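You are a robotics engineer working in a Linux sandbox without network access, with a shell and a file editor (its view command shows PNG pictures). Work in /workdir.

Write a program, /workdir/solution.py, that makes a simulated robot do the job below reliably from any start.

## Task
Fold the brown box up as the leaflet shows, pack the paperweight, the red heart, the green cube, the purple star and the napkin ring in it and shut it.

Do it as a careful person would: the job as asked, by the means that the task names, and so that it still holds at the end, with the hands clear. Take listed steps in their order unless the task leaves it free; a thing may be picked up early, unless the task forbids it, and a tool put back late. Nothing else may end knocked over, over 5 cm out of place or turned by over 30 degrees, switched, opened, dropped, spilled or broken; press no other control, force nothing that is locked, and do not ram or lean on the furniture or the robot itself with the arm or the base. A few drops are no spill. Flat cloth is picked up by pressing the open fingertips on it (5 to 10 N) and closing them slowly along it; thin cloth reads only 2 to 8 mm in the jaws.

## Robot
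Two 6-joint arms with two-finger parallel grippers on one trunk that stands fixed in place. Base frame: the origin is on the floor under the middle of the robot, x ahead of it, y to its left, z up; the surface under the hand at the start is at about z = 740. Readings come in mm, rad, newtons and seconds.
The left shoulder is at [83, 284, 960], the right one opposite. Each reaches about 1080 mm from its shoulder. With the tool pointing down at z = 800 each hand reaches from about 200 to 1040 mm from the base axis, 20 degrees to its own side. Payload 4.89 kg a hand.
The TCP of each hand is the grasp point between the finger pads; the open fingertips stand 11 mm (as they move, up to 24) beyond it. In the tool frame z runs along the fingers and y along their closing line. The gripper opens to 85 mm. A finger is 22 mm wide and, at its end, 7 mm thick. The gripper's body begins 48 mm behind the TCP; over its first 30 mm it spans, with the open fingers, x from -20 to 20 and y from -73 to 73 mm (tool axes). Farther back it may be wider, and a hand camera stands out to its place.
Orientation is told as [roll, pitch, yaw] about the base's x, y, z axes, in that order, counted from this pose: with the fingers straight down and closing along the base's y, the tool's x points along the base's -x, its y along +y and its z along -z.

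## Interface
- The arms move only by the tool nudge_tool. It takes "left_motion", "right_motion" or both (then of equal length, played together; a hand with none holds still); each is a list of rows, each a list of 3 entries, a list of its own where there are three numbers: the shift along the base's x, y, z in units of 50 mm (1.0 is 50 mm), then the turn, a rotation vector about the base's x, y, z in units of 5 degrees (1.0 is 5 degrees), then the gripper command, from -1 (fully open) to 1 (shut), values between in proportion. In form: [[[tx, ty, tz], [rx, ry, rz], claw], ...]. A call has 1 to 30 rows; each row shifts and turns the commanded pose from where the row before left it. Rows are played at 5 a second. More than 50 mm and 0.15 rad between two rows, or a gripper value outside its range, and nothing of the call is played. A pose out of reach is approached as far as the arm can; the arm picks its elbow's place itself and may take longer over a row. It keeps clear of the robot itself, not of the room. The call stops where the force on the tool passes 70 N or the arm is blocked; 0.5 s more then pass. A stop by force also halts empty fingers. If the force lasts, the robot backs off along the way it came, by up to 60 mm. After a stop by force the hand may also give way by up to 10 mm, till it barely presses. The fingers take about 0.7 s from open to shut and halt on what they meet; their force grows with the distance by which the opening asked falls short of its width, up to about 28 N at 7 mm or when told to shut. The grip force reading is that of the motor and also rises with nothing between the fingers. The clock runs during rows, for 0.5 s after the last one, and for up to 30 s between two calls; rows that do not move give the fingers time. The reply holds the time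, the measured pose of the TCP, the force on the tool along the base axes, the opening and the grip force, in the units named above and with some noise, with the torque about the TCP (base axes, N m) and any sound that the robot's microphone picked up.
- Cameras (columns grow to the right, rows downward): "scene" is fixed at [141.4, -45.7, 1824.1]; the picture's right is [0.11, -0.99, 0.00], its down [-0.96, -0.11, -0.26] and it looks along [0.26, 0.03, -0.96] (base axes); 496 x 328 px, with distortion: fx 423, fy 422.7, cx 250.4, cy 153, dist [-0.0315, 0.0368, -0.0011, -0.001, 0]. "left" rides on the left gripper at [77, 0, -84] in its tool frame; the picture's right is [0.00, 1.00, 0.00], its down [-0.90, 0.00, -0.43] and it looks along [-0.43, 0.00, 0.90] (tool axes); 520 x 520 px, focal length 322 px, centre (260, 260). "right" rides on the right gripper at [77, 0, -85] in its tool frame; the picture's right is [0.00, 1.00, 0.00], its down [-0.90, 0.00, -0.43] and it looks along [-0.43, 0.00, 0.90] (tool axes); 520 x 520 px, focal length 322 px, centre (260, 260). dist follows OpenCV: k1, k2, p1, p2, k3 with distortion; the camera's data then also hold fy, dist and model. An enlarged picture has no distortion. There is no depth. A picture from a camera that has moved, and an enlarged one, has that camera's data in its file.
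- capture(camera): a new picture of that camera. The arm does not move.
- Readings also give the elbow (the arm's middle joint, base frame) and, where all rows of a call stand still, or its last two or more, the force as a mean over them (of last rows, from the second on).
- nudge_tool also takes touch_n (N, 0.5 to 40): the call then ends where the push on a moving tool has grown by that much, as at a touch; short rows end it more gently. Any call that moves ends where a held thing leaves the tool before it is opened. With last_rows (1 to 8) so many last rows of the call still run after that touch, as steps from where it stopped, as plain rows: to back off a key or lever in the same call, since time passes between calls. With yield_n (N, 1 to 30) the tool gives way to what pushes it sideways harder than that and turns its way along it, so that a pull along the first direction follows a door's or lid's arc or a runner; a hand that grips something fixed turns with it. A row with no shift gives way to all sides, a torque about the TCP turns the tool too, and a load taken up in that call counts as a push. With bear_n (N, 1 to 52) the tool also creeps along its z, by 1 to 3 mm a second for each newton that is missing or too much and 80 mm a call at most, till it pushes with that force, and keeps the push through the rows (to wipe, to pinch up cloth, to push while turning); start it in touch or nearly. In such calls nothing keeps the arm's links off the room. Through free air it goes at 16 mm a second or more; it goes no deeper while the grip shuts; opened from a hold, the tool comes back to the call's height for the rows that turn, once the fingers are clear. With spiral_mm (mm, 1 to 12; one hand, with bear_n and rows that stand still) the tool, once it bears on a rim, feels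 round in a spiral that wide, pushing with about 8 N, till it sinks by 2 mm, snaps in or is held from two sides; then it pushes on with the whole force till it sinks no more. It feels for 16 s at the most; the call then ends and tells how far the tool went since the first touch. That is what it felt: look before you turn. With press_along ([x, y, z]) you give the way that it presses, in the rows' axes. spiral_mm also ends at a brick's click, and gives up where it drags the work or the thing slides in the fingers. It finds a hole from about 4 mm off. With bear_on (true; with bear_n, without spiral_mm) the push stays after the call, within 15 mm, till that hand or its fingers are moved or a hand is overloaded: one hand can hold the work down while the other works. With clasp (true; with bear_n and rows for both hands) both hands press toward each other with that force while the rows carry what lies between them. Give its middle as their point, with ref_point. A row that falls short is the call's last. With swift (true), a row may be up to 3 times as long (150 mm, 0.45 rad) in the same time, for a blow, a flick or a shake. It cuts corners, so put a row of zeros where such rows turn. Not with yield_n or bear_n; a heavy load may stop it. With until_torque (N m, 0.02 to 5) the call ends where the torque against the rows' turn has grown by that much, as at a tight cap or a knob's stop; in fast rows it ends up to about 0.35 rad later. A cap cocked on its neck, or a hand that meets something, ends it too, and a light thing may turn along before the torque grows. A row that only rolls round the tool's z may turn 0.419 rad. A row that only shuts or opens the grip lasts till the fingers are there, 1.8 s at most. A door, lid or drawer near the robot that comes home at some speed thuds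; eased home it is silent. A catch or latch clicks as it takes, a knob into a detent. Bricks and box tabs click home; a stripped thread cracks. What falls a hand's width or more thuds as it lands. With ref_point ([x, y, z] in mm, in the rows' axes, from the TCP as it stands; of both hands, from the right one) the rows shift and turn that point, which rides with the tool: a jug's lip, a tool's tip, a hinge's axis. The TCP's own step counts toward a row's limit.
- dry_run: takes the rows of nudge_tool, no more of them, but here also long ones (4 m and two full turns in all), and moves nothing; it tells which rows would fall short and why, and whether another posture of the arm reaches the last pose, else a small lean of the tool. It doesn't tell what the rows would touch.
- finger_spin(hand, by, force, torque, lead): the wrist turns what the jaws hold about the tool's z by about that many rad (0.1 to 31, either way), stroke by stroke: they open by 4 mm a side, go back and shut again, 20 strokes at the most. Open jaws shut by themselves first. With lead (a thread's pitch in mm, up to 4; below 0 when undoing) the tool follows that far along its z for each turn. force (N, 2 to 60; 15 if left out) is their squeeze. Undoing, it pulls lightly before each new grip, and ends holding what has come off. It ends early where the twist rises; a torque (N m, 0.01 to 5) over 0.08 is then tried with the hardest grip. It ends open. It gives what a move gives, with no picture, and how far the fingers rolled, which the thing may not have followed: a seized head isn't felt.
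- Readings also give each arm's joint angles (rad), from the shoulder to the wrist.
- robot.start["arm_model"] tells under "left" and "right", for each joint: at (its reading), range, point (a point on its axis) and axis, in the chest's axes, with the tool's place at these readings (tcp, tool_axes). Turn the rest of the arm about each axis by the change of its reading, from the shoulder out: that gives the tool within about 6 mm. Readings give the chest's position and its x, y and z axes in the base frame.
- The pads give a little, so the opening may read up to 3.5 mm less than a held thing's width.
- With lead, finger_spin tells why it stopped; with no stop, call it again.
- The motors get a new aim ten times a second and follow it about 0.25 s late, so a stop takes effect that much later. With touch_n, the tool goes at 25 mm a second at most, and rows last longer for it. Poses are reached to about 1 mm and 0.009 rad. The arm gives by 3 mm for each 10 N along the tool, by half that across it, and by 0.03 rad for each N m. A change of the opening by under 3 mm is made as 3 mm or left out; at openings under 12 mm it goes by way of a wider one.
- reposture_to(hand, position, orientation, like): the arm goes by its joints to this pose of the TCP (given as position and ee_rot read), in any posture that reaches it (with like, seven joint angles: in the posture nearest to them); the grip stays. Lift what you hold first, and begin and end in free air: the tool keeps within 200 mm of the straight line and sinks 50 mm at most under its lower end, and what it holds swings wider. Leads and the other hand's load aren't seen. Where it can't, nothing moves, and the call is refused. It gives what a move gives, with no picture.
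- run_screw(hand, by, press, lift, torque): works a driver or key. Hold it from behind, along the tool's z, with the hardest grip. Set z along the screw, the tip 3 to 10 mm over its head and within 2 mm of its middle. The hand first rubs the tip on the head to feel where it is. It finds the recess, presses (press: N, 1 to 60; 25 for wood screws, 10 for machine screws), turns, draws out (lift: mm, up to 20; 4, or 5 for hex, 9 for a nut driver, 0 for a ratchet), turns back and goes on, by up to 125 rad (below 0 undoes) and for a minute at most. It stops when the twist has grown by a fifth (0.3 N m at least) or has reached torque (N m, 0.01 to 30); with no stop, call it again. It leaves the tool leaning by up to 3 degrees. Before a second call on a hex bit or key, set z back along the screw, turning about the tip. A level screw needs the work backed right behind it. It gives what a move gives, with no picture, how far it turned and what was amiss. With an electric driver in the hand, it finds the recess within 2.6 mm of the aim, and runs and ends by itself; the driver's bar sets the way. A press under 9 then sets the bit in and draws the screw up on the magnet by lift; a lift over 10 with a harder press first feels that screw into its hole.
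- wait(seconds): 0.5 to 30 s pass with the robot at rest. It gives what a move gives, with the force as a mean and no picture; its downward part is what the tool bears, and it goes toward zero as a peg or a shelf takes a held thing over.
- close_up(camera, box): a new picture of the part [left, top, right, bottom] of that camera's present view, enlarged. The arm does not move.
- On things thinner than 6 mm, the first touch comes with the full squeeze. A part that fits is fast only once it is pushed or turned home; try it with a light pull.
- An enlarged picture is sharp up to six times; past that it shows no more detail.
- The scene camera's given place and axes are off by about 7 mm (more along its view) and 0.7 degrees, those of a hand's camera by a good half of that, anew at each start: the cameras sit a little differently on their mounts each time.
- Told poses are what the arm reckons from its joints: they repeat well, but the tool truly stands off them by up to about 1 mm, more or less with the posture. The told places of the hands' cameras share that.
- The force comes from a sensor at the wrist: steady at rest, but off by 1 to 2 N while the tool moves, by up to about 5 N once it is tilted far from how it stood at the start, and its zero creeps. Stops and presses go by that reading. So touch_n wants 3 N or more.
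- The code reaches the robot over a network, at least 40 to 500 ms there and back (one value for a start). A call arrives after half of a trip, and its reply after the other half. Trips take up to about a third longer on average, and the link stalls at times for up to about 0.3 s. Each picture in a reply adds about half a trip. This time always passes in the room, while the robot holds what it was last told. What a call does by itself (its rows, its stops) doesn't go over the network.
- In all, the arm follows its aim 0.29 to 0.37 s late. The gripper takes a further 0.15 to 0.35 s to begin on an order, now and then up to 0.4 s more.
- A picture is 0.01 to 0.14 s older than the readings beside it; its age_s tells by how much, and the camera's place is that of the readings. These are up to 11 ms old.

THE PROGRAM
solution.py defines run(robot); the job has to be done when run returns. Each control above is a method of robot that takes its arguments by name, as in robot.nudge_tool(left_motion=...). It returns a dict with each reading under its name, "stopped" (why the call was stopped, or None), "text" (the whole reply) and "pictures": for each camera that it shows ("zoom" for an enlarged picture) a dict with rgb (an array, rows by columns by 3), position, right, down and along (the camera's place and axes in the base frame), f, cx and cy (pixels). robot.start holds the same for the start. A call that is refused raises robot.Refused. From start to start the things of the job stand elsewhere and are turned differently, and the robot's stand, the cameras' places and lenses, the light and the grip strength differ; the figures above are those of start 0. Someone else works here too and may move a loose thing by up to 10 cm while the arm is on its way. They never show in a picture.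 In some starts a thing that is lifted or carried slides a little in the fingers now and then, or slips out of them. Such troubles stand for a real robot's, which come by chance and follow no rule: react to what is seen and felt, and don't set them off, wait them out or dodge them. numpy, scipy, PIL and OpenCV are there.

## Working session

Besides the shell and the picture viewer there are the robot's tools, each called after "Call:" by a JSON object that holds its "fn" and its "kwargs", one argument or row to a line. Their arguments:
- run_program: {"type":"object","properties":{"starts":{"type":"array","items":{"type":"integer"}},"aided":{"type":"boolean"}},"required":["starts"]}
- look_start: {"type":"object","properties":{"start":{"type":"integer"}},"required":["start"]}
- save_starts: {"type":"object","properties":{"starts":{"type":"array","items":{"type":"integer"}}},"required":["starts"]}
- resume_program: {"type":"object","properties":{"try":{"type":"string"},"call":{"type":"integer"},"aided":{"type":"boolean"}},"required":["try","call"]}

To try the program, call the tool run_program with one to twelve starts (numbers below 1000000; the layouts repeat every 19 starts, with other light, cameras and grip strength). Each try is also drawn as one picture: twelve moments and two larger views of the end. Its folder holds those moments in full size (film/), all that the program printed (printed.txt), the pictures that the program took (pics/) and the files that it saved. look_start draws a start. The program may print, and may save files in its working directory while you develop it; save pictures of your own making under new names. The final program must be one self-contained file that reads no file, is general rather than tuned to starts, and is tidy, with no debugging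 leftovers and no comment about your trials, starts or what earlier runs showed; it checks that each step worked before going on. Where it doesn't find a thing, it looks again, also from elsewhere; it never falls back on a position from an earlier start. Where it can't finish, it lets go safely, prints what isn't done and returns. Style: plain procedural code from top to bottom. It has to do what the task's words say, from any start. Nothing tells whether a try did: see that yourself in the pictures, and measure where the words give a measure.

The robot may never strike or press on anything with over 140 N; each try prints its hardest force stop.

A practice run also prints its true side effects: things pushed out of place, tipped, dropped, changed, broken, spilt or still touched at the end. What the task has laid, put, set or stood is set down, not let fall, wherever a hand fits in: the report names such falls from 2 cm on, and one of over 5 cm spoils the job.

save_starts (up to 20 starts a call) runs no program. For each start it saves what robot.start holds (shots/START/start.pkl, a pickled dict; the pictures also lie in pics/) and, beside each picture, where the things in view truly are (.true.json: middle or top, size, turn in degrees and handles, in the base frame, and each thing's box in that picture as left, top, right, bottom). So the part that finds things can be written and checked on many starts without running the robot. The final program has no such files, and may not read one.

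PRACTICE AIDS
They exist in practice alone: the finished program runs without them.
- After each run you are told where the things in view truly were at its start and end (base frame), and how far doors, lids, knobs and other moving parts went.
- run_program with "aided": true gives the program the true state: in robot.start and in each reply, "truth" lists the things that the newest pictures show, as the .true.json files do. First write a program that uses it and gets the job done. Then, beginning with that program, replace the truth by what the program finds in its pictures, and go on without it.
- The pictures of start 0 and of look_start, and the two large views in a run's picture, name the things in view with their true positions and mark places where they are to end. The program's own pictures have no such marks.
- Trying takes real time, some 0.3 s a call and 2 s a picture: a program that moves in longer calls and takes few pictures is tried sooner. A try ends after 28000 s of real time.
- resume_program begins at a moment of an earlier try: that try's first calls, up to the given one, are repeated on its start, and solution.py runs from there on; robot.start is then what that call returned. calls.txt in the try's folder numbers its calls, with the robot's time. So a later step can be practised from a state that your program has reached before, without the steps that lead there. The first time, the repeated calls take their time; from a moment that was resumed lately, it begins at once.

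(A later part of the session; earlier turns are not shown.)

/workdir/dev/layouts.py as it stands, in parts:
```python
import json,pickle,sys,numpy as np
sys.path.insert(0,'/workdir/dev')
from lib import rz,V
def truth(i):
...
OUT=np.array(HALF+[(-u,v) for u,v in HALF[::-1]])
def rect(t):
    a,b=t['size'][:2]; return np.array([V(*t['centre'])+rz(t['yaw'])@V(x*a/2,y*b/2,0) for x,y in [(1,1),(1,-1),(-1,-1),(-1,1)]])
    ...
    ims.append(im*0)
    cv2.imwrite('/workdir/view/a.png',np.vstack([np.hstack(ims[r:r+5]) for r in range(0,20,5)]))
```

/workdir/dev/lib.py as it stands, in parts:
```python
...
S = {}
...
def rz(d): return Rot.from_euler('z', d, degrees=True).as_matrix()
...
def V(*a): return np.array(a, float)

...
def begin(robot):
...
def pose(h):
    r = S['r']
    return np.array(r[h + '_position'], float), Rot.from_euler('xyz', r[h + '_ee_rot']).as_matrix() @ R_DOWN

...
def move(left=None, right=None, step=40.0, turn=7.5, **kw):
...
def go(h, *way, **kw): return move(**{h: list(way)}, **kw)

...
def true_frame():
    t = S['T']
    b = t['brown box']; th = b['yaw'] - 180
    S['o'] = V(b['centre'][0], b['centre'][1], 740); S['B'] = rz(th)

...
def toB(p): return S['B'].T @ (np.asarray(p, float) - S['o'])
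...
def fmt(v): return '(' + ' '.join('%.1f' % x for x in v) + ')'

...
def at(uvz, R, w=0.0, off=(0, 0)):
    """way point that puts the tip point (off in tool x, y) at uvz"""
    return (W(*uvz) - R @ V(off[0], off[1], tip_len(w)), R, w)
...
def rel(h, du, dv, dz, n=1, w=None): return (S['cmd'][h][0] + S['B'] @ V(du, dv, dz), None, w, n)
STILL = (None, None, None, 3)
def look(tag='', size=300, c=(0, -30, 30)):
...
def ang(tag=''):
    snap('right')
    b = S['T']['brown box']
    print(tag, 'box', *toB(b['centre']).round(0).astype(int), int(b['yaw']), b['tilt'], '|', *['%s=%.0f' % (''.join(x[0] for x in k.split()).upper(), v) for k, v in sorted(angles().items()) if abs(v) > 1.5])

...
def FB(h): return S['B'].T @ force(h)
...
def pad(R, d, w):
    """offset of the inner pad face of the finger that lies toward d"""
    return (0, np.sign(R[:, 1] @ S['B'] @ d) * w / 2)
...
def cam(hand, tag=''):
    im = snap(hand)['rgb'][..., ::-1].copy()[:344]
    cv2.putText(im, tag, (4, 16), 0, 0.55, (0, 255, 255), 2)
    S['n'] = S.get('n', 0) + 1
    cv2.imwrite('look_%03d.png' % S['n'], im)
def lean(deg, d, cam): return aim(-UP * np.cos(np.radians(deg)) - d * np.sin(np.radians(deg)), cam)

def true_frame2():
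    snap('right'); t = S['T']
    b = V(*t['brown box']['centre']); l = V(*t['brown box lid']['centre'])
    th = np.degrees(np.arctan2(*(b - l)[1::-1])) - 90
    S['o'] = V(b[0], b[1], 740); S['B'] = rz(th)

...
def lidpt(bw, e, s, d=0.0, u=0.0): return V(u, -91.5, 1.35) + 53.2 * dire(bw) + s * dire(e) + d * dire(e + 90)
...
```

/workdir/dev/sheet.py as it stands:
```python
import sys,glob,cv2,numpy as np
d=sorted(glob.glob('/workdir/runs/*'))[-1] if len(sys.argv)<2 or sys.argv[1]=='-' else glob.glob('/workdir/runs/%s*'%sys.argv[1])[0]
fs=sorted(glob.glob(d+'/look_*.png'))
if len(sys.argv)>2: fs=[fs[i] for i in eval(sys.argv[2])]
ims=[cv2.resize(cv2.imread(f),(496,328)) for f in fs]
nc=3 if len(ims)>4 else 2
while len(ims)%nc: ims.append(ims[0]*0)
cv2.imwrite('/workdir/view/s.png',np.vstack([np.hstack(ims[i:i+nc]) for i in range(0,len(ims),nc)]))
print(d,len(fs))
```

Call:
{"fn": "resume_program", "kwargs": {
  "try": "024_start3",
  "call": 237,
  "aided": true
}}

```text
start 3: the program ran to its end; ended at 455 s after 19 calls; force stops 0; side effects: box is still touched; box lid is still touched; box flap is still touched; picture: runs/025_start3/film.png
truly, at the start (base frame, mm): brown box middle [436.0, -164.0, 741.0], turned -172.0 degrees; paperweight middle [517.0, 177.0, 757.0], turned 46.0 degrees; brown box inside top [436.0, -166.0, 743.0], turned -172.0 degrees; red heart middle [433.0, 152.0, 757.0], turned 57.0 degrees; green cube middle [453.0, 238.0, 762.0], turned 68.0 degrees; purple star middle [366.0, 214.0, 757.0], turned 79.0 degrees; napkin ring middle [389.0, 299.0, 759.0], turned 90.0 degrees; teal t-shirt middle [707.0, 518.0, 786.0], its own corners (two of the hem, then the upper outer ends) [[712.0, 546.0, 786.0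], [614.0, 508.0, 741.0], [690.0, 544.0, 741.0], [780.0, 399.0, 741.0]], the middle of its top edge [695.0, 489.0, 747.0], 12% lying open; brown box left side middle [548.0, -149.0, 741.0], turned to 0.0 degrees (shut 90.0, open 0.0); brown box left back ear middle [564.0, -265.0, 741.0], turned to 0.0 degrees (shut 90.0, open 0.0); brown box back wall middle [452.0, -281.0, 741.0], turned to -0.0 degrees (shut 90.0, open 0.0); brown box left front ear middle [532.0, -32.0, 741.0], turned to -0.0 degrees (shut 90.0, open 0.0); box leaflet middle [791.0, -82.0, 873.0], turned -93.0 degrees; brown box front wall middle [420.0, -47.0, 741.0], turned to -0.0 degrees (shut 90.0, open 0.0); brown box wall top middle [415.0, -18.0, 741.0], turned to -0.0 degrees (shut 90.0, open 0.0); brown box right side middle [324.0, -180.0, 741.0], turned to 0.0 degrees (shut 90.0, open 0.0)
truly, at the end (base frame, mm): brown box middle [443.0, -164.0, 741.0], turned -171.0 degrees; brown box inside top [443.0, -166.0, 743.0], turned -171.0 degrees; red heart middle [433.0, 152.0, 757.0], turned 57.0 degrees; purple star middle [366.0, 214.0, 757.0], turned 79.0 degrees; brown box lid flap middle [445.0, -178.0, 954.0], turned to -13.9 degrees (shut 90.0, open 0.0); brown box inner wall middle [429.0, -81.0, 769.0], turned to 91.6 degrees (shut 90.0, open 0.0); brown box front wall middle [427.0, -74.0, 768.0], turned to 89.5 degrees (shut 90.0, open 0.0); brown box wall top middle [428.0, -77.0, 795.0], turned to 87.6 degrees (shut 90.0, open 0.0); brown box right front ear middle [371.0, -86.0, 769.0], turned to 89.6 degrees (shut 90.0, open 0.0); brown box left side middle [528.0, -150.0, 768.0], turned to 88.9 degrees (shut 90.0, open 0.0); brown box right side middle [357.0, -178.0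, 768.0], turned to 88.9 degrees (shut 90.0, open 0.0); brown box lid middle [454.0, -231.0, 861.0], turned to 60.2 degrees (shut 90.0, open 0.0); brown box right lid wing middle [368.0, -226.0, 853.0], turned to 85.1 degrees (shut 90.0, open 0.0); brown box left lid wing middle [533.0, -199.0, 853.0], turned to 86.5 degrees (shut 90.0, open 0.0); brown box left back ear middle [515.0, -229.0, 768.0], turned to 114.4 degrees (shut 90.0, open 0.0); brown box right back ear middle [396.0, -250.0, 768.0], turned to 113.2 degrees (shut 90.0, open 0.0)
truly, parts that move: brown box left side turns from 90 (shut) to 0 (open) degrees: 0 at the start, 0 to 89.1 on the way, 88.9 at the end; brown box left back ear turns from 90 (shut) to 0 (open) degrees: 0 at the start, 0 to 114.4 on the way, 114.4 at the end; brown box back wall turns from 90 (shut) to 0 (open) degrees: -0 at the start, -0 to 46.1 on the way, 14.5 at the end; brown box left front ear turns from 90 (shut) to 0 (open) degrees: -0 at the start, -0 to 89.6 on the way, 89.6 at the end; brown box front wall turns from 90 (shut) to 0 (open) degrees: -0 at the start, -0 to 89.5 on the way, 89.5 at the end; brown box wall top turns from 90 (shut) to 0 (open) degrees: -0 at the start, -0 to 87.7 on the way, 87.6 at the end; brown box right side turns from 90 (shut) to 0 (open) degrees: 0 at the start, 0 to 89.1 on the way, 88.9 at the end; brown box inner wall turns from 90 (shut) to 0 (open) degrees: 91.5 at the start, 91.5 to 91.6 on the way, 91.6 at the end
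(-0.4 -1.1 0.5) box 0 0 1 -171 0 | BW=6 FW=90 IW=92 LBE=97 LLW=89 LS=89 L=2 LF=74 RBE=97 RLW=88 RS=89 WT=88
(0.8 0.1 0.2) box 0 0 1 -171 0 | FW=90 IW=92 LBE=97 LFE=90 LLW=89 LS=89 L=5 LF=64 RBE=97 RLW=88 RS=89 WT=88
(-0.7 -1.2 0.9) box 0 0 1 -171 0 | FW=90 IW=92 LFE=90 LLW=89 LS=89 L=14 LF=42 RFE=90 RLW=88 RS=89 WT=88
(-0.4 -0.5 0.1) box 0 0 1 -171 0 | FW=90 IW=92 LFE=90 LLW=89 LS=89 L=16 LF=24 RFE=90 RLW=88 RS=89 WT=88
85 (0.3 -0.8 -0.4) box 0 0 1 -171 0 | FW=90 IW=92 LBE=97 LLW=89 LS=89 L=27 LF=15 RBE=97 RFE=90 RLW=88 RS=89 WT=88
105 (-0.3 -0.5 2.1) box 0 0 1 -171 0 | FW=90 IW=92 LBE=97 LLW=89 LS=89 L=43 LF=4 RBE=97 RFE=90 RLW=88 RS=89 WT=88
120 (-3.9 -21.0 18.9) box 0 1 1 -171 0 | FW=90 IW=92 LBE=106 LLW=87 LS=89 L=61 LF=-12 RBE=106 RFE=90 RLW=86 RS=89 WT=88
```

```bash
cd /workdir; cat > dev/e7.py <<'E'

def ebw():
    t = S['T']; l = toB(t['brown box lid']['centre']); L = t['brown box lid']['now']
    e = np.degrees(np.arctan2(l[2] - 1.35, -(l[1] + 91.5)))
    return 'BW~%.0f ' % (e - np.degrees(np.arctan2(86.5 * np.sin(np.radians(L)), 53.2 + 86.5 * np.cos(np.radians(L)))))
def run(robot):
    begin(robot); true_frame2()
    S['w']['left'] = 30
    b = V(0, -1, 0)
    def peg(bw, e, s, ln, d=-8): 
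        return at(lidpt(bw, e, s, d), lean(ln, b, V(0, 1, 1)), 0)
    R = lean(0, b, V(0, 1, 0))
    go('right', at((0, -340, 200), R, 0))
    R = lean(55, b, V(0, 1, 1))
    go('right', at((0, -345, 60), R, 0), at((0, -335, 12), R, 0), at((0, -295, 12), R, 0)); ang(fmt(FB('right')))
    for bw, e, s, ln in ((15, 20, 145, 55), (30, 42, 140, 55), (45, 60, 130, 55), (65, 82, 120, 50), (80, 100, 110, 40), (88, 115, 110, 30), (90, 125, 110, 20), (90, 135, 110, 10), (90, 143, 110, 0), (90, 150, 110, 0)):
        go('right', peg(bw, e, s, ln) + (3,), STILL); ang('%d ' % e + fmt(FB('right'))); print(ebw(), end='')
        if e == 125:
            S['cmd']['left'] = pose('left')
            go('left', rel('left', 0, 0, 15), rel('left', 0, 20, 60), rel('left', 0, 100, 70))
            R = lean(45, -b, -b)
            go('left', at((0, 105, 30), R, 0), at((0, 101, 30), R, 0))
    cam('right'); cam('left'); look()
E
cat dev/lib.py dev/e7.py > solution.py
```

```text
(no output)
```

Call:
{"fn": "resume_program", "kwargs": {
  "try": "024_start3",
  "call": 237,
  "aided": true
}}

```text
start 3: the program ran to its end; ended at 475 s after 31 calls; force stops 0; side effects: box flap is still touched; box lid is still touched; picture: runs/026_start3/film.png
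truly, at the start (base frame, mm): brown box middle [436.0, -164.0, 741.0], turned -172.0 degrees; paperweight middle [517.0, 177.0, 757.0], turned 46.0 degrees; brown box inside top [436.0, -166.0, 743.0], turned -172.0 degrees; red heart middle [433.0, 152.0, 757.0], turned 57.0 degrees; green cube middle [453.0, 238.0, 762.0], turned 68.0 degrees; purple star middle [366.0, 214.0, 757.0], turned 79.0 degrees; napkin ring middle [389.0, 299.0, 759.0], turned 90.0 degrees; teal t-shirt middle [707.0, 518.0, 786.0], its own corners (two of the hem, then the upper outer ends) [[712.0, 546.0, 786.0], [614.0, 508.0, 741.0], [690.0, 544.0, 741.0], [780.0, 399.0, 741.0]], the middle of its top edge [695.0, 489.0, 747.0], 12% lying open; brown box left side middle [548.0, -149.0, 741.0], turned to 0.0 degrees (shut 90.0, open 0.0); brown box left back ear middle [564.0, -265.0, 741.0], turned to 0.0 degrees (shut 90.0, open 0.0); brown box back wall middle [452.0, -281.0, 741.0], turned to -0.0 degrees (shut 90.0, open 0.0); brown box left front ear middle [532.0, -32.0, 741.0], turned to -0.0 degrees (shut 90.0, open 0.0); box leaflet middle [791.0, -82.0, 873.0], turned -93.0 degrees; brown box front wall middle [420.0, -47.0, 741.0], turned to -0.0 degrees (shut 90.0, open 0.0); brown box wall top middle [415.0, -18.0, 741.0], turned to -0.0 degrees (shut 90.0, open 0.0); brown box right side middle [324.0, -180.0, 741.0], turned to 0.0 degrees (shut 90.0, open 0.0)
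truly, at the end (base frame, mm): brown box middle [420.0, -32.0, 741.0], turned -171.0 degrees; brown box inside top [420.0, -33.0, 743.0], turned -171.0 degrees; brown box lid middle [438.0, -144.0, 877.0], turned to 21.3 degrees (shut 90.0, open 0.0); brown box back wall middle [436.0, -132.0, 766.0], turned to 67.6 degrees (shut 90.0, open 0.0); brown box left side middle [506.0, -18.0, 768.0], turned to 89.1 degrees (shut 90.0, open 0.0); brown box right side middle [334.0, -45.0, 768.0], turned to 89.1 degrees (shut 90.0, open 0.0); brown box left back ear middle [491.0, -106.0, 768.0], turned to 96.5 degrees (shut 90.0, open 0.0); brown box right back ear middle [376.0, -124.0, 768.0], turned to 97.1 degrees (shut 90.0, open 0.0); brown box left lid wing middle [516.0, -110.0, 881.0], turned to 88.9 degrees (shut 90.0, open 0.0); brown box right lid wing middle [353.0, -136.0, 881.0], turned to 87.7 degrees (shut 90.0, open 0.0); brown box lid flap middle [435.0, -126.0, 974.0], turned to 62.6 degrees (shut 90.0, open 0.0); brown box inner wall middle [407.0, 52.0, 769.0], turned to 91.7 degrees (shut 90.0, open 0.0); brown box wall top middle [406.0, 56.0, 795.0], turned to 87.5 degrees (shut 90.0, open 0.0); brown box front wall middle [406.0, 59.0, 768.0], turned to 89.5 degrees (shut 90.0, open 0.0); small carrying board middle [427.0, 211.0, 744.0], turned 46.0 degrees; box leaflet middle [791.0, -82.0, 873.0], turned -93.0 degrees
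truly, parts that move: brown box left side turns from 90 (shut) to 0 (open) degrees: 0 at the start, 0 to 89.1 on the way, 89.1 at the end; brown box left back ear turns from 90 (shut) to 0 (open) degrees: 0 at the start, 0 to 96.7 on the way, 96.5 at the end; brown box back wall turns from 90 (shut) to 0 (open) degrees: -0 at the start, -0 to 90.7 on the way, 67.6 at the end; brown box left front ear turns from 90 (shut) to 0 (open) degrees: -0 at the start, -0 to 89.6 on the way, 89.6 at the end; brown box front wall turns from 90 (shut) to 0 (open) degrees: -0 at the start, -0 to 89.5 on the way, 89.5 at the end; brown box wall top turns from 90 (shut) to 0 (open) degrees: -0 at the start, -0 to 87.6 on the way, 87.5 at the end; brown box right side turns from 90 (shut) to 0 (open) degrees: 0 at the start, 0 to 89.1 on the way, 89.1 at the end; brown box inner wall turns from 90 (shut) to 0 (open) degrees: 91.6 at the start, 91.6 to 91.7 on the way, 91.7 at the end
(-1.1 2.1 -0.6) box 0 0 1 -171 0 | BW=8 FW=90 IW=92 LBE=97 LLW=89 LS=89 L=2 LF=62 RBE=97 RLW=88 RS=89 WT=88
20 (-1.0 1.9 -0.6) box 0 0 1 -171 0 | FW=90 IW=92 LBE=97 LFE=90 LLW=89 LS=89 L=6 LF=62 RFE=90 RLW=88 RS=89 WT=88
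BW~17 42 (-1.2 1.8 -1.3) box 0 0 1 -171 0 | FW=90 IW=92 LBE=97 LFE=90 LLW=89 LS=89 L=11 LF=62 RFE=90 RLW=88 RS=89 WT=88
BW~32 60 (-1.1 1.5 -0.5) box 0 0 1 -171 0 | FW=90 IW=92 LFE=90 LS=89 L=15 LF=62 RFE=90 RLW=88 RS=89 WT=88
BW~46 82 (-1.2 0.9 -0.8) box 0 0 1 -171 0 | FW=90 IW=92 LBE=97 LLW=89 LS=89 L=16 LF=62 RLW=88 RS=89 WT=88
BW~66 100 (-0.4 0.7 -0.3) box 0 0 1 -171 0 | BW=83 FW=90 IW=92 LBE=97 LLW=89 LS=89 L=15 LF=62 RBE=97 RLW=88 RS=89 WT=88
BW~83 115 (-0.3 0.0 -0.5) box 0 0 1 -171 0 | BW=91 FW=90 IW=92 LBE=97 LLW=89 LS=89 L=22 LF=62 RBE=97 RLW=88 RS=89 WT=88
BW~91 125 (0.4 -0.5 0.1) box 0 0 1 -171 0 | BW=91 FW=90 IW=92 LBE=97 LLW=89 LS=89 L=34 LF=62 RBE=97 RLW=88 RS=89 WT=88
BW~91    STOP: stopped in row 3 (left hand): the held thing left the tool; the comman
135 (0.1 0.6 0.2) box -1 135 1 -171 0 | BW=62 FW=90 IW=92 LBE=96 LLW=89 LS=89 L=17 LF=62 RBE=97 RLW=88 RS=89 WT=88
BW~115 143 (0.5 -0.3 0.1) box -1 135 1 -171 0 | BW=67 FW=90 IW=92 LBE=96 LLW=89 LS=89 L=19 LF=62 RBE=97 RLW=88 RS=89 WT=88
BW~117 150 (-0.4 -0.1 2.4) box -1 135 1 -171 0 | BW=68 FW=90 IW=92 LBE=96 LLW=89 LS=89 L=21 LF=62 RBE=97 RLW=88 RS=89 WT=88
BW~117
```

```bash
cd /workdir
grep -n "" runs/026_start3/calls.txt | sed -n 238,262p | cut -d: -f2
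```

```text
238 432.6 s capture
239 436.5 s nudge_tool
240 439.9 s nudge_tool
241 440.3 s capture
242 442.6 s nudge_tool
243 443.1 s capture
244 445.5 s nudge_tool
245 445.8 s capture
246 448.1 s nudge_tool
247 448.5 s capture
248 450.9 s nudge_tool
249 451.2 s capture
250 453.6 s nudge_tool
251 453.9 s capture
252 456.3 s nudge_tool
253 456.6 s capture
254 459.0 s nudge_tool
255 459.3 s capture
256 460.9 s nudge_tool
257 462.5 s nudge_tool
258 464.2 s nudge_tool
259 466.4 s nudge_tool
260 466.8 s capture
261 469.1 s nudge_tool
262 469.5 s capture
```

```bash
cd /workdir; cat > dev/e8.py <<'E'

def run(robot):
    begin(robot); true_frame(); S['B'] = rz(9.3)
    S['w']['left'] = 30
    b = V(0, -1, 0)
    def peg(bw, e, s, ln, d=-8): 
        return at(lidpt(bw, e, s, d), lean(ln, b, V(0, 1, 1)), 0)
    robot.wait(seconds=4)
    go('right', peg(80, 100, 110, 40), peg(60, 72, 110, 50), peg(40, 45, 110, 55), rel('right', 0, -200, 0)); ang('free')
    S['cmd']['left'] = pose('left')
    go('left', rel('left', 0, 0, 15, w=0), STILL); go('left', rel('left', 0, 20, 60), rel('left', 0, 100, 90))
    RL = lean(60, -b, V(0, -1, 1))
    go('left', at((0, 130, 110), lean(20, -b, V(-1, 0, 0)), 0), at((0, 130, 110), RL, 0), at((0, 110, 40), RL, 0), at((0, 98, 40), RL, 0)); ang(fmt(FB('left')))
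    def fin(bw, e, ln, s=75, d=-1.35):
        R = lean(ln, b, V(-1, 0, 0))
        return at(lidpt(bw, e, s, d), R, 85, pad(R, V(0, 1, 1), 85))
    go('right', at((0, -300, 170), lean(30, b, V(-1, 0, 0)), 85), fin(45, 50, 60, d=-30))
    for bw, e, ln in ((60, 75, 60), (80, 100, 60), (90, 120, 55), (90, 135, 48), (90, 145, 42), (90, 152, 38), (90, 159, 33)):
        go('right', fin(bw, e, ln) + (3,), STILL); ang('%d ' % e + fmt(FB('right')))
    cam('right'); cam('left'); look()
    go('left', at((0, 125, 45), RL, 0), at((0, 120, 90), RL, 0), at((0, 95, 90), RL, 0), at((0, 80, 86), RL, 0) + (5,), STILL); ang(fmt(FB('left')) + fmt(FB('right')))
    move(left=[at((0, 83, 68), RL, 0) + (5,), STILL], right=[fin(90, 168, 27) + (5,), STILL]); ang(fmt(FB('left')) + fmt(FB('right')))
    cam('right'); cam('left'); look()
    go('left', rel('left', 0, 30, 15)); ang(fmt(FB('left')) + fmt(FB('right')))
    go('right', fin(90, 175, 20) + (5,), STILL); ang(fmt(FB('right')))
    go('right', fin(90, 181, 15) + (5,), STILL); ang(fmt(FB('right')))
    robot.wait(seconds=5)
    go('right', rel('right', 0, -10, 10, 3), rel('right', 0, -10, 100)); ang('free')
    for k in range(3): robot.wait(seconds=10); ang('later')
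    cam('right'); cam('left'); look()
E
sed -i "s/rel('left', 0, 20, 60), rel('left', 0, 100, 90))/rel('left', 0, 20, 80), rel('left', 0, 100, 90))/; s/rel('right', 0, -200, 0))/at((0, -300, 100), lean(55, b, V(0, 1, 1)), 0))/" dev/e8.py
cat dev/lib.py dev/e8.py > solution.py
```

```text
(no output)
```

Call:
{"fn": "resume_program", "kwargs": {
  "try": "026_start3",
  "call": 255,
  "aided": true
}}

```text
start 3: the program ran to its end; ended at 566 s after 52 calls; force stops 0; side effects: none; picture: runs/027_start3/film.png
truly, at the start (base frame, mm): brown box middle [436.0, -164.0, 741.0], turned -172.0 degrees; paperweight middle [517.0, 177.0, 757.0], turned 46.0 degrees; brown box inside top [436.0, -166.0, 743.0], turned -172.0 degrees; red heart middle [433.0, 152.0, 757.0], turned 57.0 degrees; green cube middle [453.0, 238.0, 762.0], turned 68.0 degrees; purple star middle [366.0, 214.0, 757.0], turned 79.0 degrees; napkin ring middle [389.0, 299.0, 759.0], turned 90.0 degrees; teal t-shirt middle [707.0, 518.0, 786.0], its own corners (two of the hem, then the upper outer ends) [[712.0, 546.0, 786.0], [614.0, 508.0, 741.0], [690.0, 544.0, 741.0], [780.0, 399.0, 741.0]], the middle of its top edge [695.0, 489.0, 747.0], 12% lying open; brown box left side middle [548.0, -149.0, 741.0], turned to 0.0 degrees (shut 90.0, open 0.0); brown box left back ear middle [564.0, -265.0, 741.0], turned to 0.0 degrees (shut 90.0, open 0.0); brown box back wall middle [452.0, -281.0, 741.0], turned to -0.0 degrees (shut 90.0, open 0.0); brown box left front ear middle [532.0, -32.0, 741.0], turned to -0.0 degrees (shut 90.0, open 0.0); box leaflet middle [791.0, -82.0, 873.0], turned -93.0 degrees; brown box front wall middle [420.0, -47.0, 741.0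], turned to -0.0 degrees (shut 90.0, open 0.0); brown box wall top middle [415.0, -18.0, 741.0], turned to -0.0 degrees (shut 90.0, open 0.0); brown box right side middle [324.0, -180.0, 741.0], turned to 0.0 degrees (shut 90.0, open 0.0)
truly, at the end (base frame, mm): brown box middle [442.0, -163.0, 741.0], turned -170.0 degrees; brown box wall top middle [427.0, -75.0, 795.0], turned to 87.5 degrees (shut 90.0, open 0.0); brown box front wall middle [427.0, -72.0, 768.0], turned to 89.5 degrees (shut 90.0, open 0.0); brown box inner wall middle [428.0, -79.0, 769.0], turned to 91.8 degrees (shut 90.0, open 0.0); brown box lid flap middle [428.0, -84.0, 772.0], turned to 87.2 degrees (shut 90.0, open 0.0); brown box right front ear middle [370.0, -85.0, 768.0], turned to 89.6 degrees (shut 90.0, open 0.0); brown box lid middle [443.0, -170.0, 794.0], turned to 92.6 degrees (shut 90.0, open 0.0); brown box back wall middle [457.0, -254.0, 768.0], turned to 87.6 degrees (shut 90.0, open 0.0); brown box right back ear middle [400.0, -259.0, 768.0], turned to 89.6 degrees (shut 90.0, open 0.0); brown box right lid wing middle [361.0, -180.0, 773.0], turned to 88.0 degrees (shut 90.0, open 0.0); brown box left lid wing middle [524.0, -153.0, 773.0], turned to 88.6 degrees (shut 90.0, open 0.0); brown box right side middle [356.0, -177.0, 768.0], turned to 89.3 degrees (shut 90.0, open 0.0); brown box left side middle [527.0, -148.0, 768.0], turned to 89.3 degrees (shut 90.0, open 0.0); small carrying board middle [427.0, 211.0, 744.0], turned 46.0 degrees; box leaflet middle [791.0, -82.0, 873.0], turned -93.0 degrees
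truly, parts that move: brown box left side turns from 90 (shut) to 0 (open) degrees: 0 at the start, 0 to 89.3 on the way, 89.3 at the end; brown box left back ear turns from 90 (shut) to 0 (open) degrees: 0 at the start, 0 to 96.7 on the way, 96.6 at the end; brown box back wall turns from 90 (shut) to 0 (open) degrees: -0 at the start, -0 to 90.7 on the way, 87.6 at the end; brown box left front ear turns from 90 (shut) to 0 (open) degrees: -0 at the start, -0 to -0 on the way, -0 at the end; brown box front wall turns from 90 (shut) to 0 (open) degrees: -0 at the start, -0 to 89.5 on the way, 89.5 at the end; brown box wall top turns from 90 (shut) to 0 (open) degrees: -0 at the start, -0 to 87.6 on the way, 87.5 at the end; brown box right side turns from 90 (shut) to 0 (open) degrees: 0 at the start, 0 to 89.3 on the way, 89.3 at the end; brown box inner wall turns from 90 (shut) to 0 (open) degrees: 91.6 at the start, 91.6 to 91.8 on the way, 91.8 at the end
free box 0 0 1 -171 0 | BW=41 FW=90 IW=92 LBE=97 LLW=89 LS=89 L=15 LF=62 RBE=97 RLW=88 RS=89 WT=88
   STOP: stopped in row 4 (left hand): the held thing left the tool; the comman
(-5.2 0.9 2.9) box 0 0 1 -171 0 | BW=41 FW=90 IW=92 LBE=97 LLW=89 LS=89 L=15 LF=62 RBE=97 RLW=88 RS=89 WT=88
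75 (-1.3 2.3 -0.6) box 0 0 1 -171 0 | BW=61 FW=90 IW=92 LBE=97 LLW=89 LS=89 L=16 LF=62 RBE=97 RLW=88 RS=89 WT=88
100 (-1.4 1.8 -0.5) box 0 -1 3 -171 1 | BW=80 FW=90 IW=92 LBE=97 LLW=89 LS=89 L=20 LF=62 RBE=97 RLW=88 RS=89 WT=88
120 (-1.1 1.1 -0.2) box 0 -1 3 -171 1 | BW=91 FW=90 IW=92 LBE=97 LLW=89 LS=89 L=29 LF=62 RBE=97 RLW=88 RS=89 WT=88
135 (-1.0 0.2 0.2) box 0 0 2 -171 0 | BW=91 FW=90 IW=92 LBE=97 LLW=89 LS=89 L=44 LF=62 RBE=97 RLW=88 RS=89 WT=88
145 (0.6 1.3 0.9) box 0 0 1 -171 0 | BW=91 FW=90 IW=92 LBE=97 LLW=89 LS=89 L=54 LF=62 RBE=97 RLW=88 RS=89 WT=88
152 (-0.3 1.6 1.4) box 0 0 1 -170 0 | BW=91 FW=90 IW=92 LBE=97 LLW=89 LS=89 L=61 LF=62 RBE=97 RLW=88 RS=89 WT=88
159 (-0.7 0.5 0.7) box 0 0 1 -170 0 | BW=91 FW=90 IW=92 LBE=97 LLW=89 LS=89 L=68 LF=62 RBE=97 RLW=88 RS=89 WT=88
(-5.4 3.1 3.1)(-0.5 -1.1 1.7) box 0 0 1 -170 0 | BW=88 FW=90 IW=92 LLW=89 LS=89 L=70 LF=95 RBE=97 RLW=88 RS=89 WT=88
(-5.4 2.8 3.0)(0.1 -0.3 3.9) box 0 0 1 -170 0 | BW=87 FW=90 IW=92 LS=89 L=80 LF=92 RBE=92 RLW=88 RS=89 WT=88
(-5.5 -0.3 2.4)(-0.1 0.6 2.0) box 0 0 1 -170 0 | BW=87 FW=89 IW=92 LLW=89 LS=89 L=81 LF=92 RBE=90 RLW=88 RS=89 WT=88
(0.1 0.8 2.2) box 0 2 1 -170 0 | BW=87 FW=90 IW=92 LLW=89 LS=89 L=87 LF=91 RBE=89 RLW=88 RS=89 WT=88
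(0.4 0.7 3.1) box 0 2 1 -170 0 | BW=88 FW=90 IW=92 LLW=89 LS=89 L=92 LF=88 RBE=90 RLW=88 RS=89 WT=88
free box 0 2 1 -170 0 | BW=88 FW=90 IW=92 LLW=89 LS=89 L=93 LF=87 RBE=90 RFE=90 RLW=88 RS=89 WT=88
later box 0 2 1 -170 0 | BW=88 FW=90 IW=92 LLW=89 LS=89 L=93 LF=87 RBE=90 RFE=90 RLW=88 RS=89 WT=88
later box 0 2 1 -170 0 | BW=88 FW=90 IW=92 LLW=89 LS=89 L=93 LF=87 RBE=90 RFE=90 RLW=88 RS=89 WT=88
later box 0 2 1 -170 0 | BW=88 FW=90 IW=92 LLW=89 LS=89 L=93 LF=87 RBE=90 RFE=90 RLW=88 RS=89 WT=88
```

```bash
cd /workdir
cp dev/e8.py dev/close_ok.py; python3 dev/sheet.py 027
```

```text
/workdir/runs/027_start3 9
```

View /workdir/view/s.png

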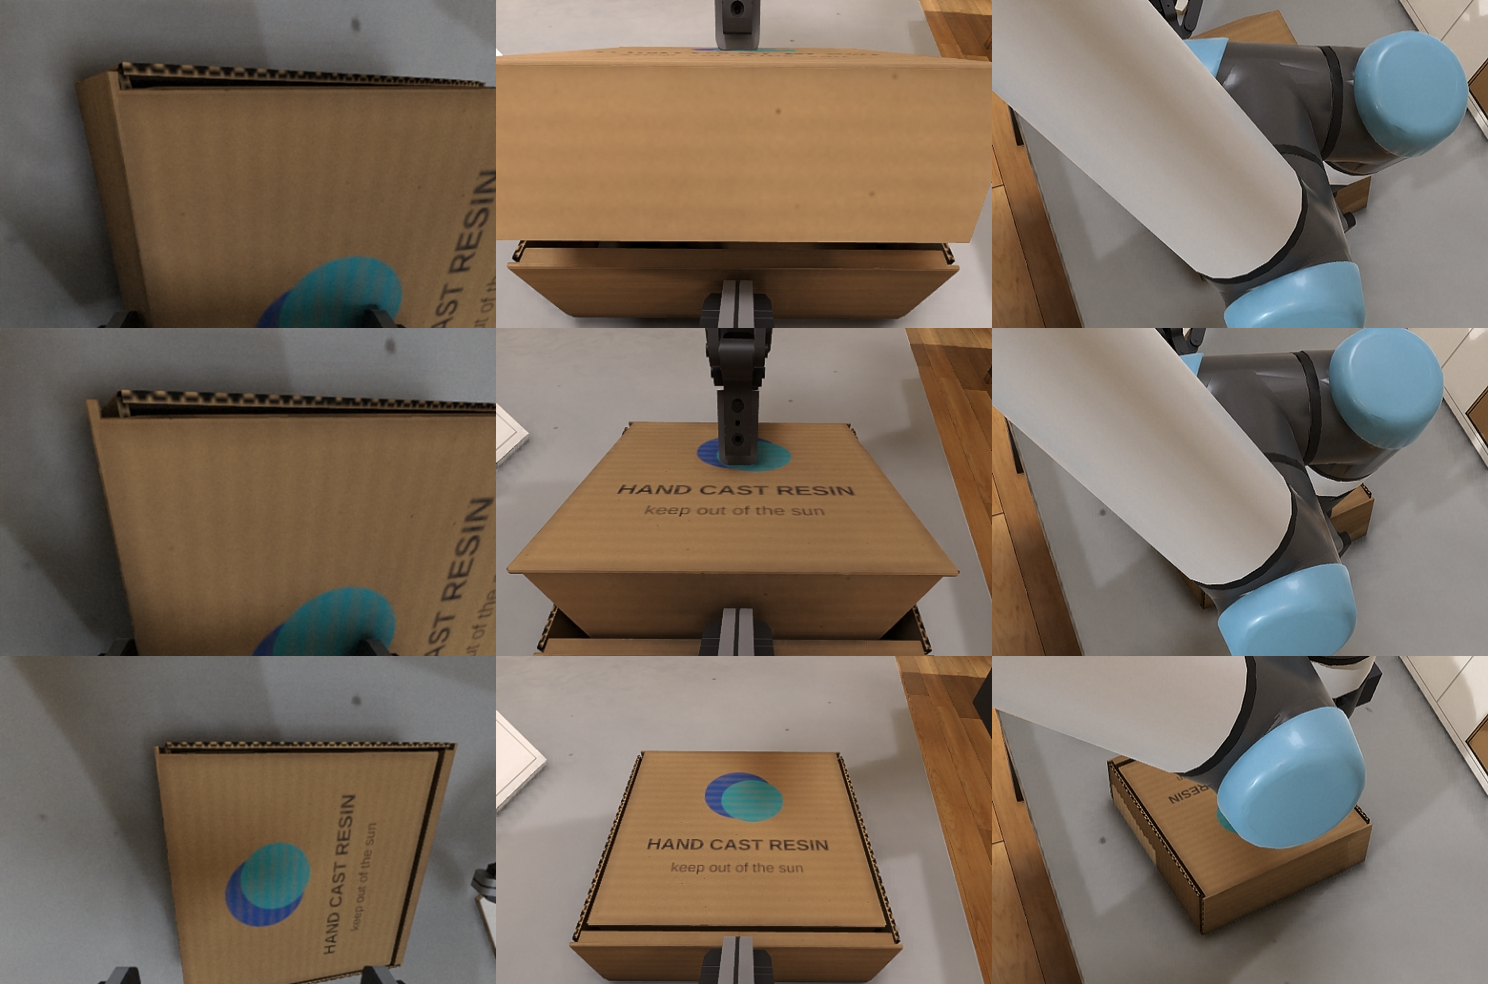

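```bash
cd /workdir; cat > dev/world.py <<'E'
import sys; sys.path.insert(0,'/workdir/dev')
from layouts import *
import cv2
ims=[]
for i in range(19):
    T=truth(i); b=T['brown box']; B=rz(b['yaw']-180); o=V(*b['centre'])
    im=np.full((290,380,3),255,np.uint8)
    px=lambda P:np.stack([190-P[...,1]*0.28,285-P[...,0]*0.28],-1).round().astype(np.int32)
    cv2.fillPoly(im,[px(np.c_[OUT,OUT[:,0]*0]@B.T+o)],(120,170,210))
    for n in ['small carrying board','box leaflet']:
        cv2.polylines(im,[px(rect(T[n]))],True,(0,0,0))
    for n in ['paperweight','red heart','green cube','purple star','napkin ring']:
        cv2.circle(im,tuple(px(V(*T[n]['centre']))),7,(0,0,200),1)
    for y in (420,-420): cv2.circle(im,tuple(px(V(60,y,0))),18,(200,100,0),2)
    cv2.line(im,tuple(px(V(200,700,0))),tuple(px(V(200,-700,0))),(150,150,150))
    cv2.putText(im,str(i),(5,20),0,0.7,(0,0,0),2); cv2.rectangle(im,(0,0),(379,289),(0,0,0)); ims.append(im)
    l=T['box leaflet']; d=T['small carrying board']
    print(i,'box',b['centre'][:2],(b['yaw']-180+180)%360-180,'leaf',l['centre'][:2],l['yaw'],'board',np.round(d['centre'][:2]),d['yaw'],[k for k in T if not k.startswith('brown') and k not in ('paperweight','red heart','green cube','purple star','napkin ring','box leaflet','small carrying board')])
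ims.append(im*0)
cv2.imwrite('/workdir/view/a.png',np.vstack([np.hstack(ims[r:r+5]) for r in range(0,20,5)]))
E
python3 dev/world.py
```

```text
0 box [476.0, -155.0] 4.0 leaf [794.0, -71.0] -85.0 board [413. 252.] -172.0 ['teal t-shirt']
1 box [503.0, -208.0] -19.0 leaf [857.0, -128.0] -108.0 board [457. 191.] -144.0 ['teal t-shirt']
2 box [414.0, -248.0] 11.0 leaf [806.0, -243.0] -100.0 board [444. 124.] 128.0 []
3 box [436.0, -164.0] 8.0 leaf [791.0, -82.0] -93.0 board [427. 210.] 46.0 ['teal t-shirt']
4 box [436.0, -138.0] -7.0 leaf [757.0, -275.0] -84.0 board [584. 131.] -144.0 ['teal t-shirt']
5 box [496.0, -262.0] -25.0 leaf [793.0, -172.0] -84.0 board [542. 173.] 178.0 []
6 box [458.0, -176.0] -20.0 leaf [733.0, -212.0] -99.0 board [357. 228.] 26.0 ['teal t-shirt']
7 box [477.0, 54.0] -2.0 leaf [780.0, -109.0] -92.0 board [596. 321.] 70.0 []
8 box [455.0, -165.0] -15.0 leaf [817.0, -134.0] -83.0 board [406. 159.] 89.0 ['teal t-shirt']
9 box [404.0, -183.0] 7.0 leaf [875.0, -83.0] -101.0 board [452. 132.] -77.0 []
10 box [499.0, -239.0] -25.0 leaf [797.0, -198.0] -77.0 board [365. 179.] -8.0 []
11 box [440.0, -99.0] 32.0 leaf [860, -80] -90 board [572. 231.] -79.0 ['teal t-shirt']
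12 box [326.0, -185.0] -3.0 leaf [827.0, -176.0] -92.0 board [497. 135.] -124.0 ['teal t-shirt']
13 box [550.0, -73.0] 26.0 leaf [911.0, -7.0] -103.0 board [476. 294.] 106.0 []
14 box [475.0, -246.0] 26.0 leaf [790.0, -206.0] -86.0 board [425. 132.] -9.0 []
15 box [428.0, -198.0] -33.0 leaf [798.0, -90.0] -88.0 board [503. 205.] 68.0 ['teal t-shirt']
16 box [422.0, -279.0] 15.0 leaf [735.0, -203.0] -81.0 board [611. 198.] -165.0 ['teal t-shirt']
17 box [374.0, -252.0] 21.0 leaf [706.0, -248.0] -90.0 board [514. 146.] 75.0 ['teal t-shirt']
18 box [501.0, -143.0] -34.0 leaf [860, -80] -90 board [595. 227.] -17.0 ['teal t-shirt']
```

View /workdir/view/a.png

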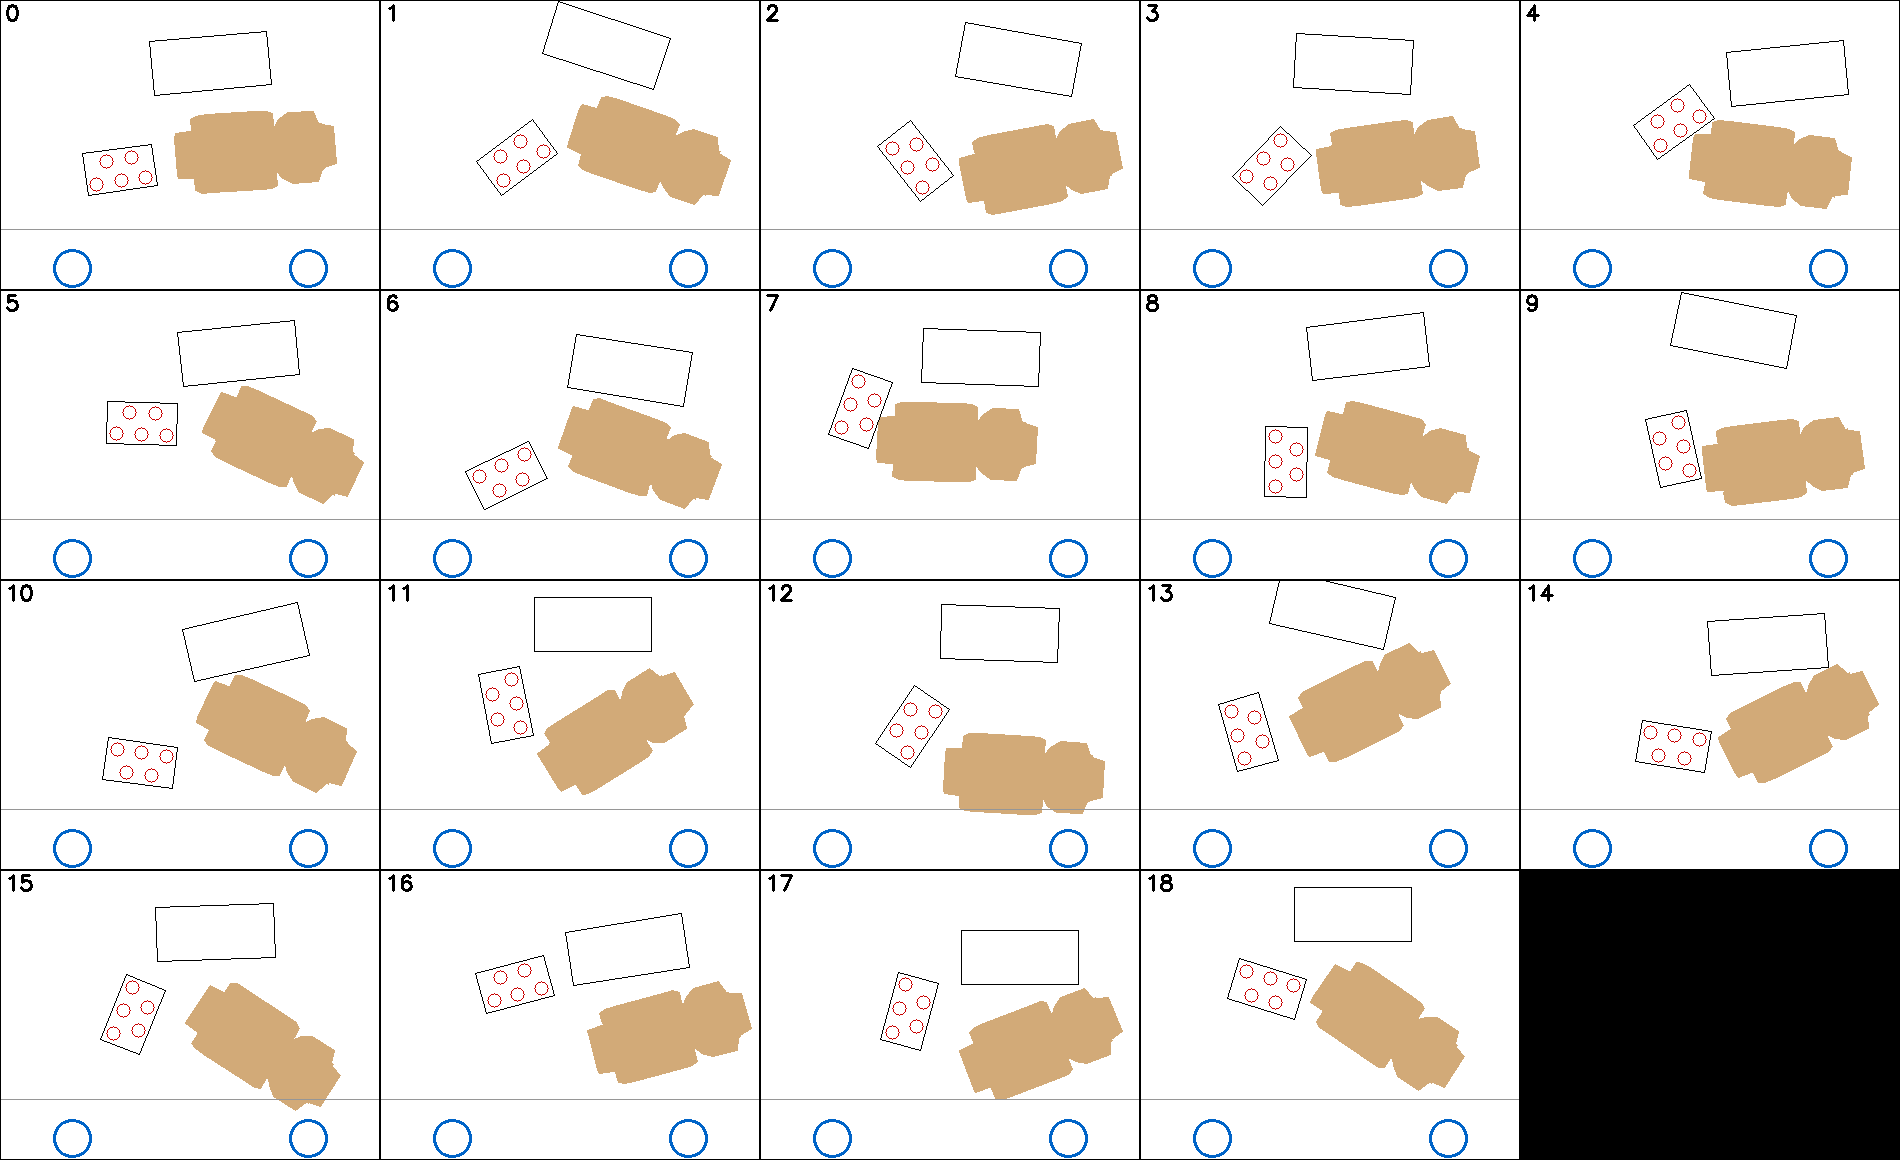

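```bash
cd /workdir
python3 -c "
import cv2,numpy as np
ims=[cv2.imread(f'shots/{i}/pics/000_scene.png') for i in range(19)]
for i,m in enumerate(ims): cv2.putText(m,str(i),(5,25),0,0.8,(0,255,255),2)
ims=[cv2.resize(m,(396,262)) for m in ims]+[np.zeros((262,396,3),np.uint8)]
cv2.imwrite('view/a.png',np.vstack([np.hstack(ims[r:r+5]) for r in range(0,20,5)]))"
```

```text
(no output)
```

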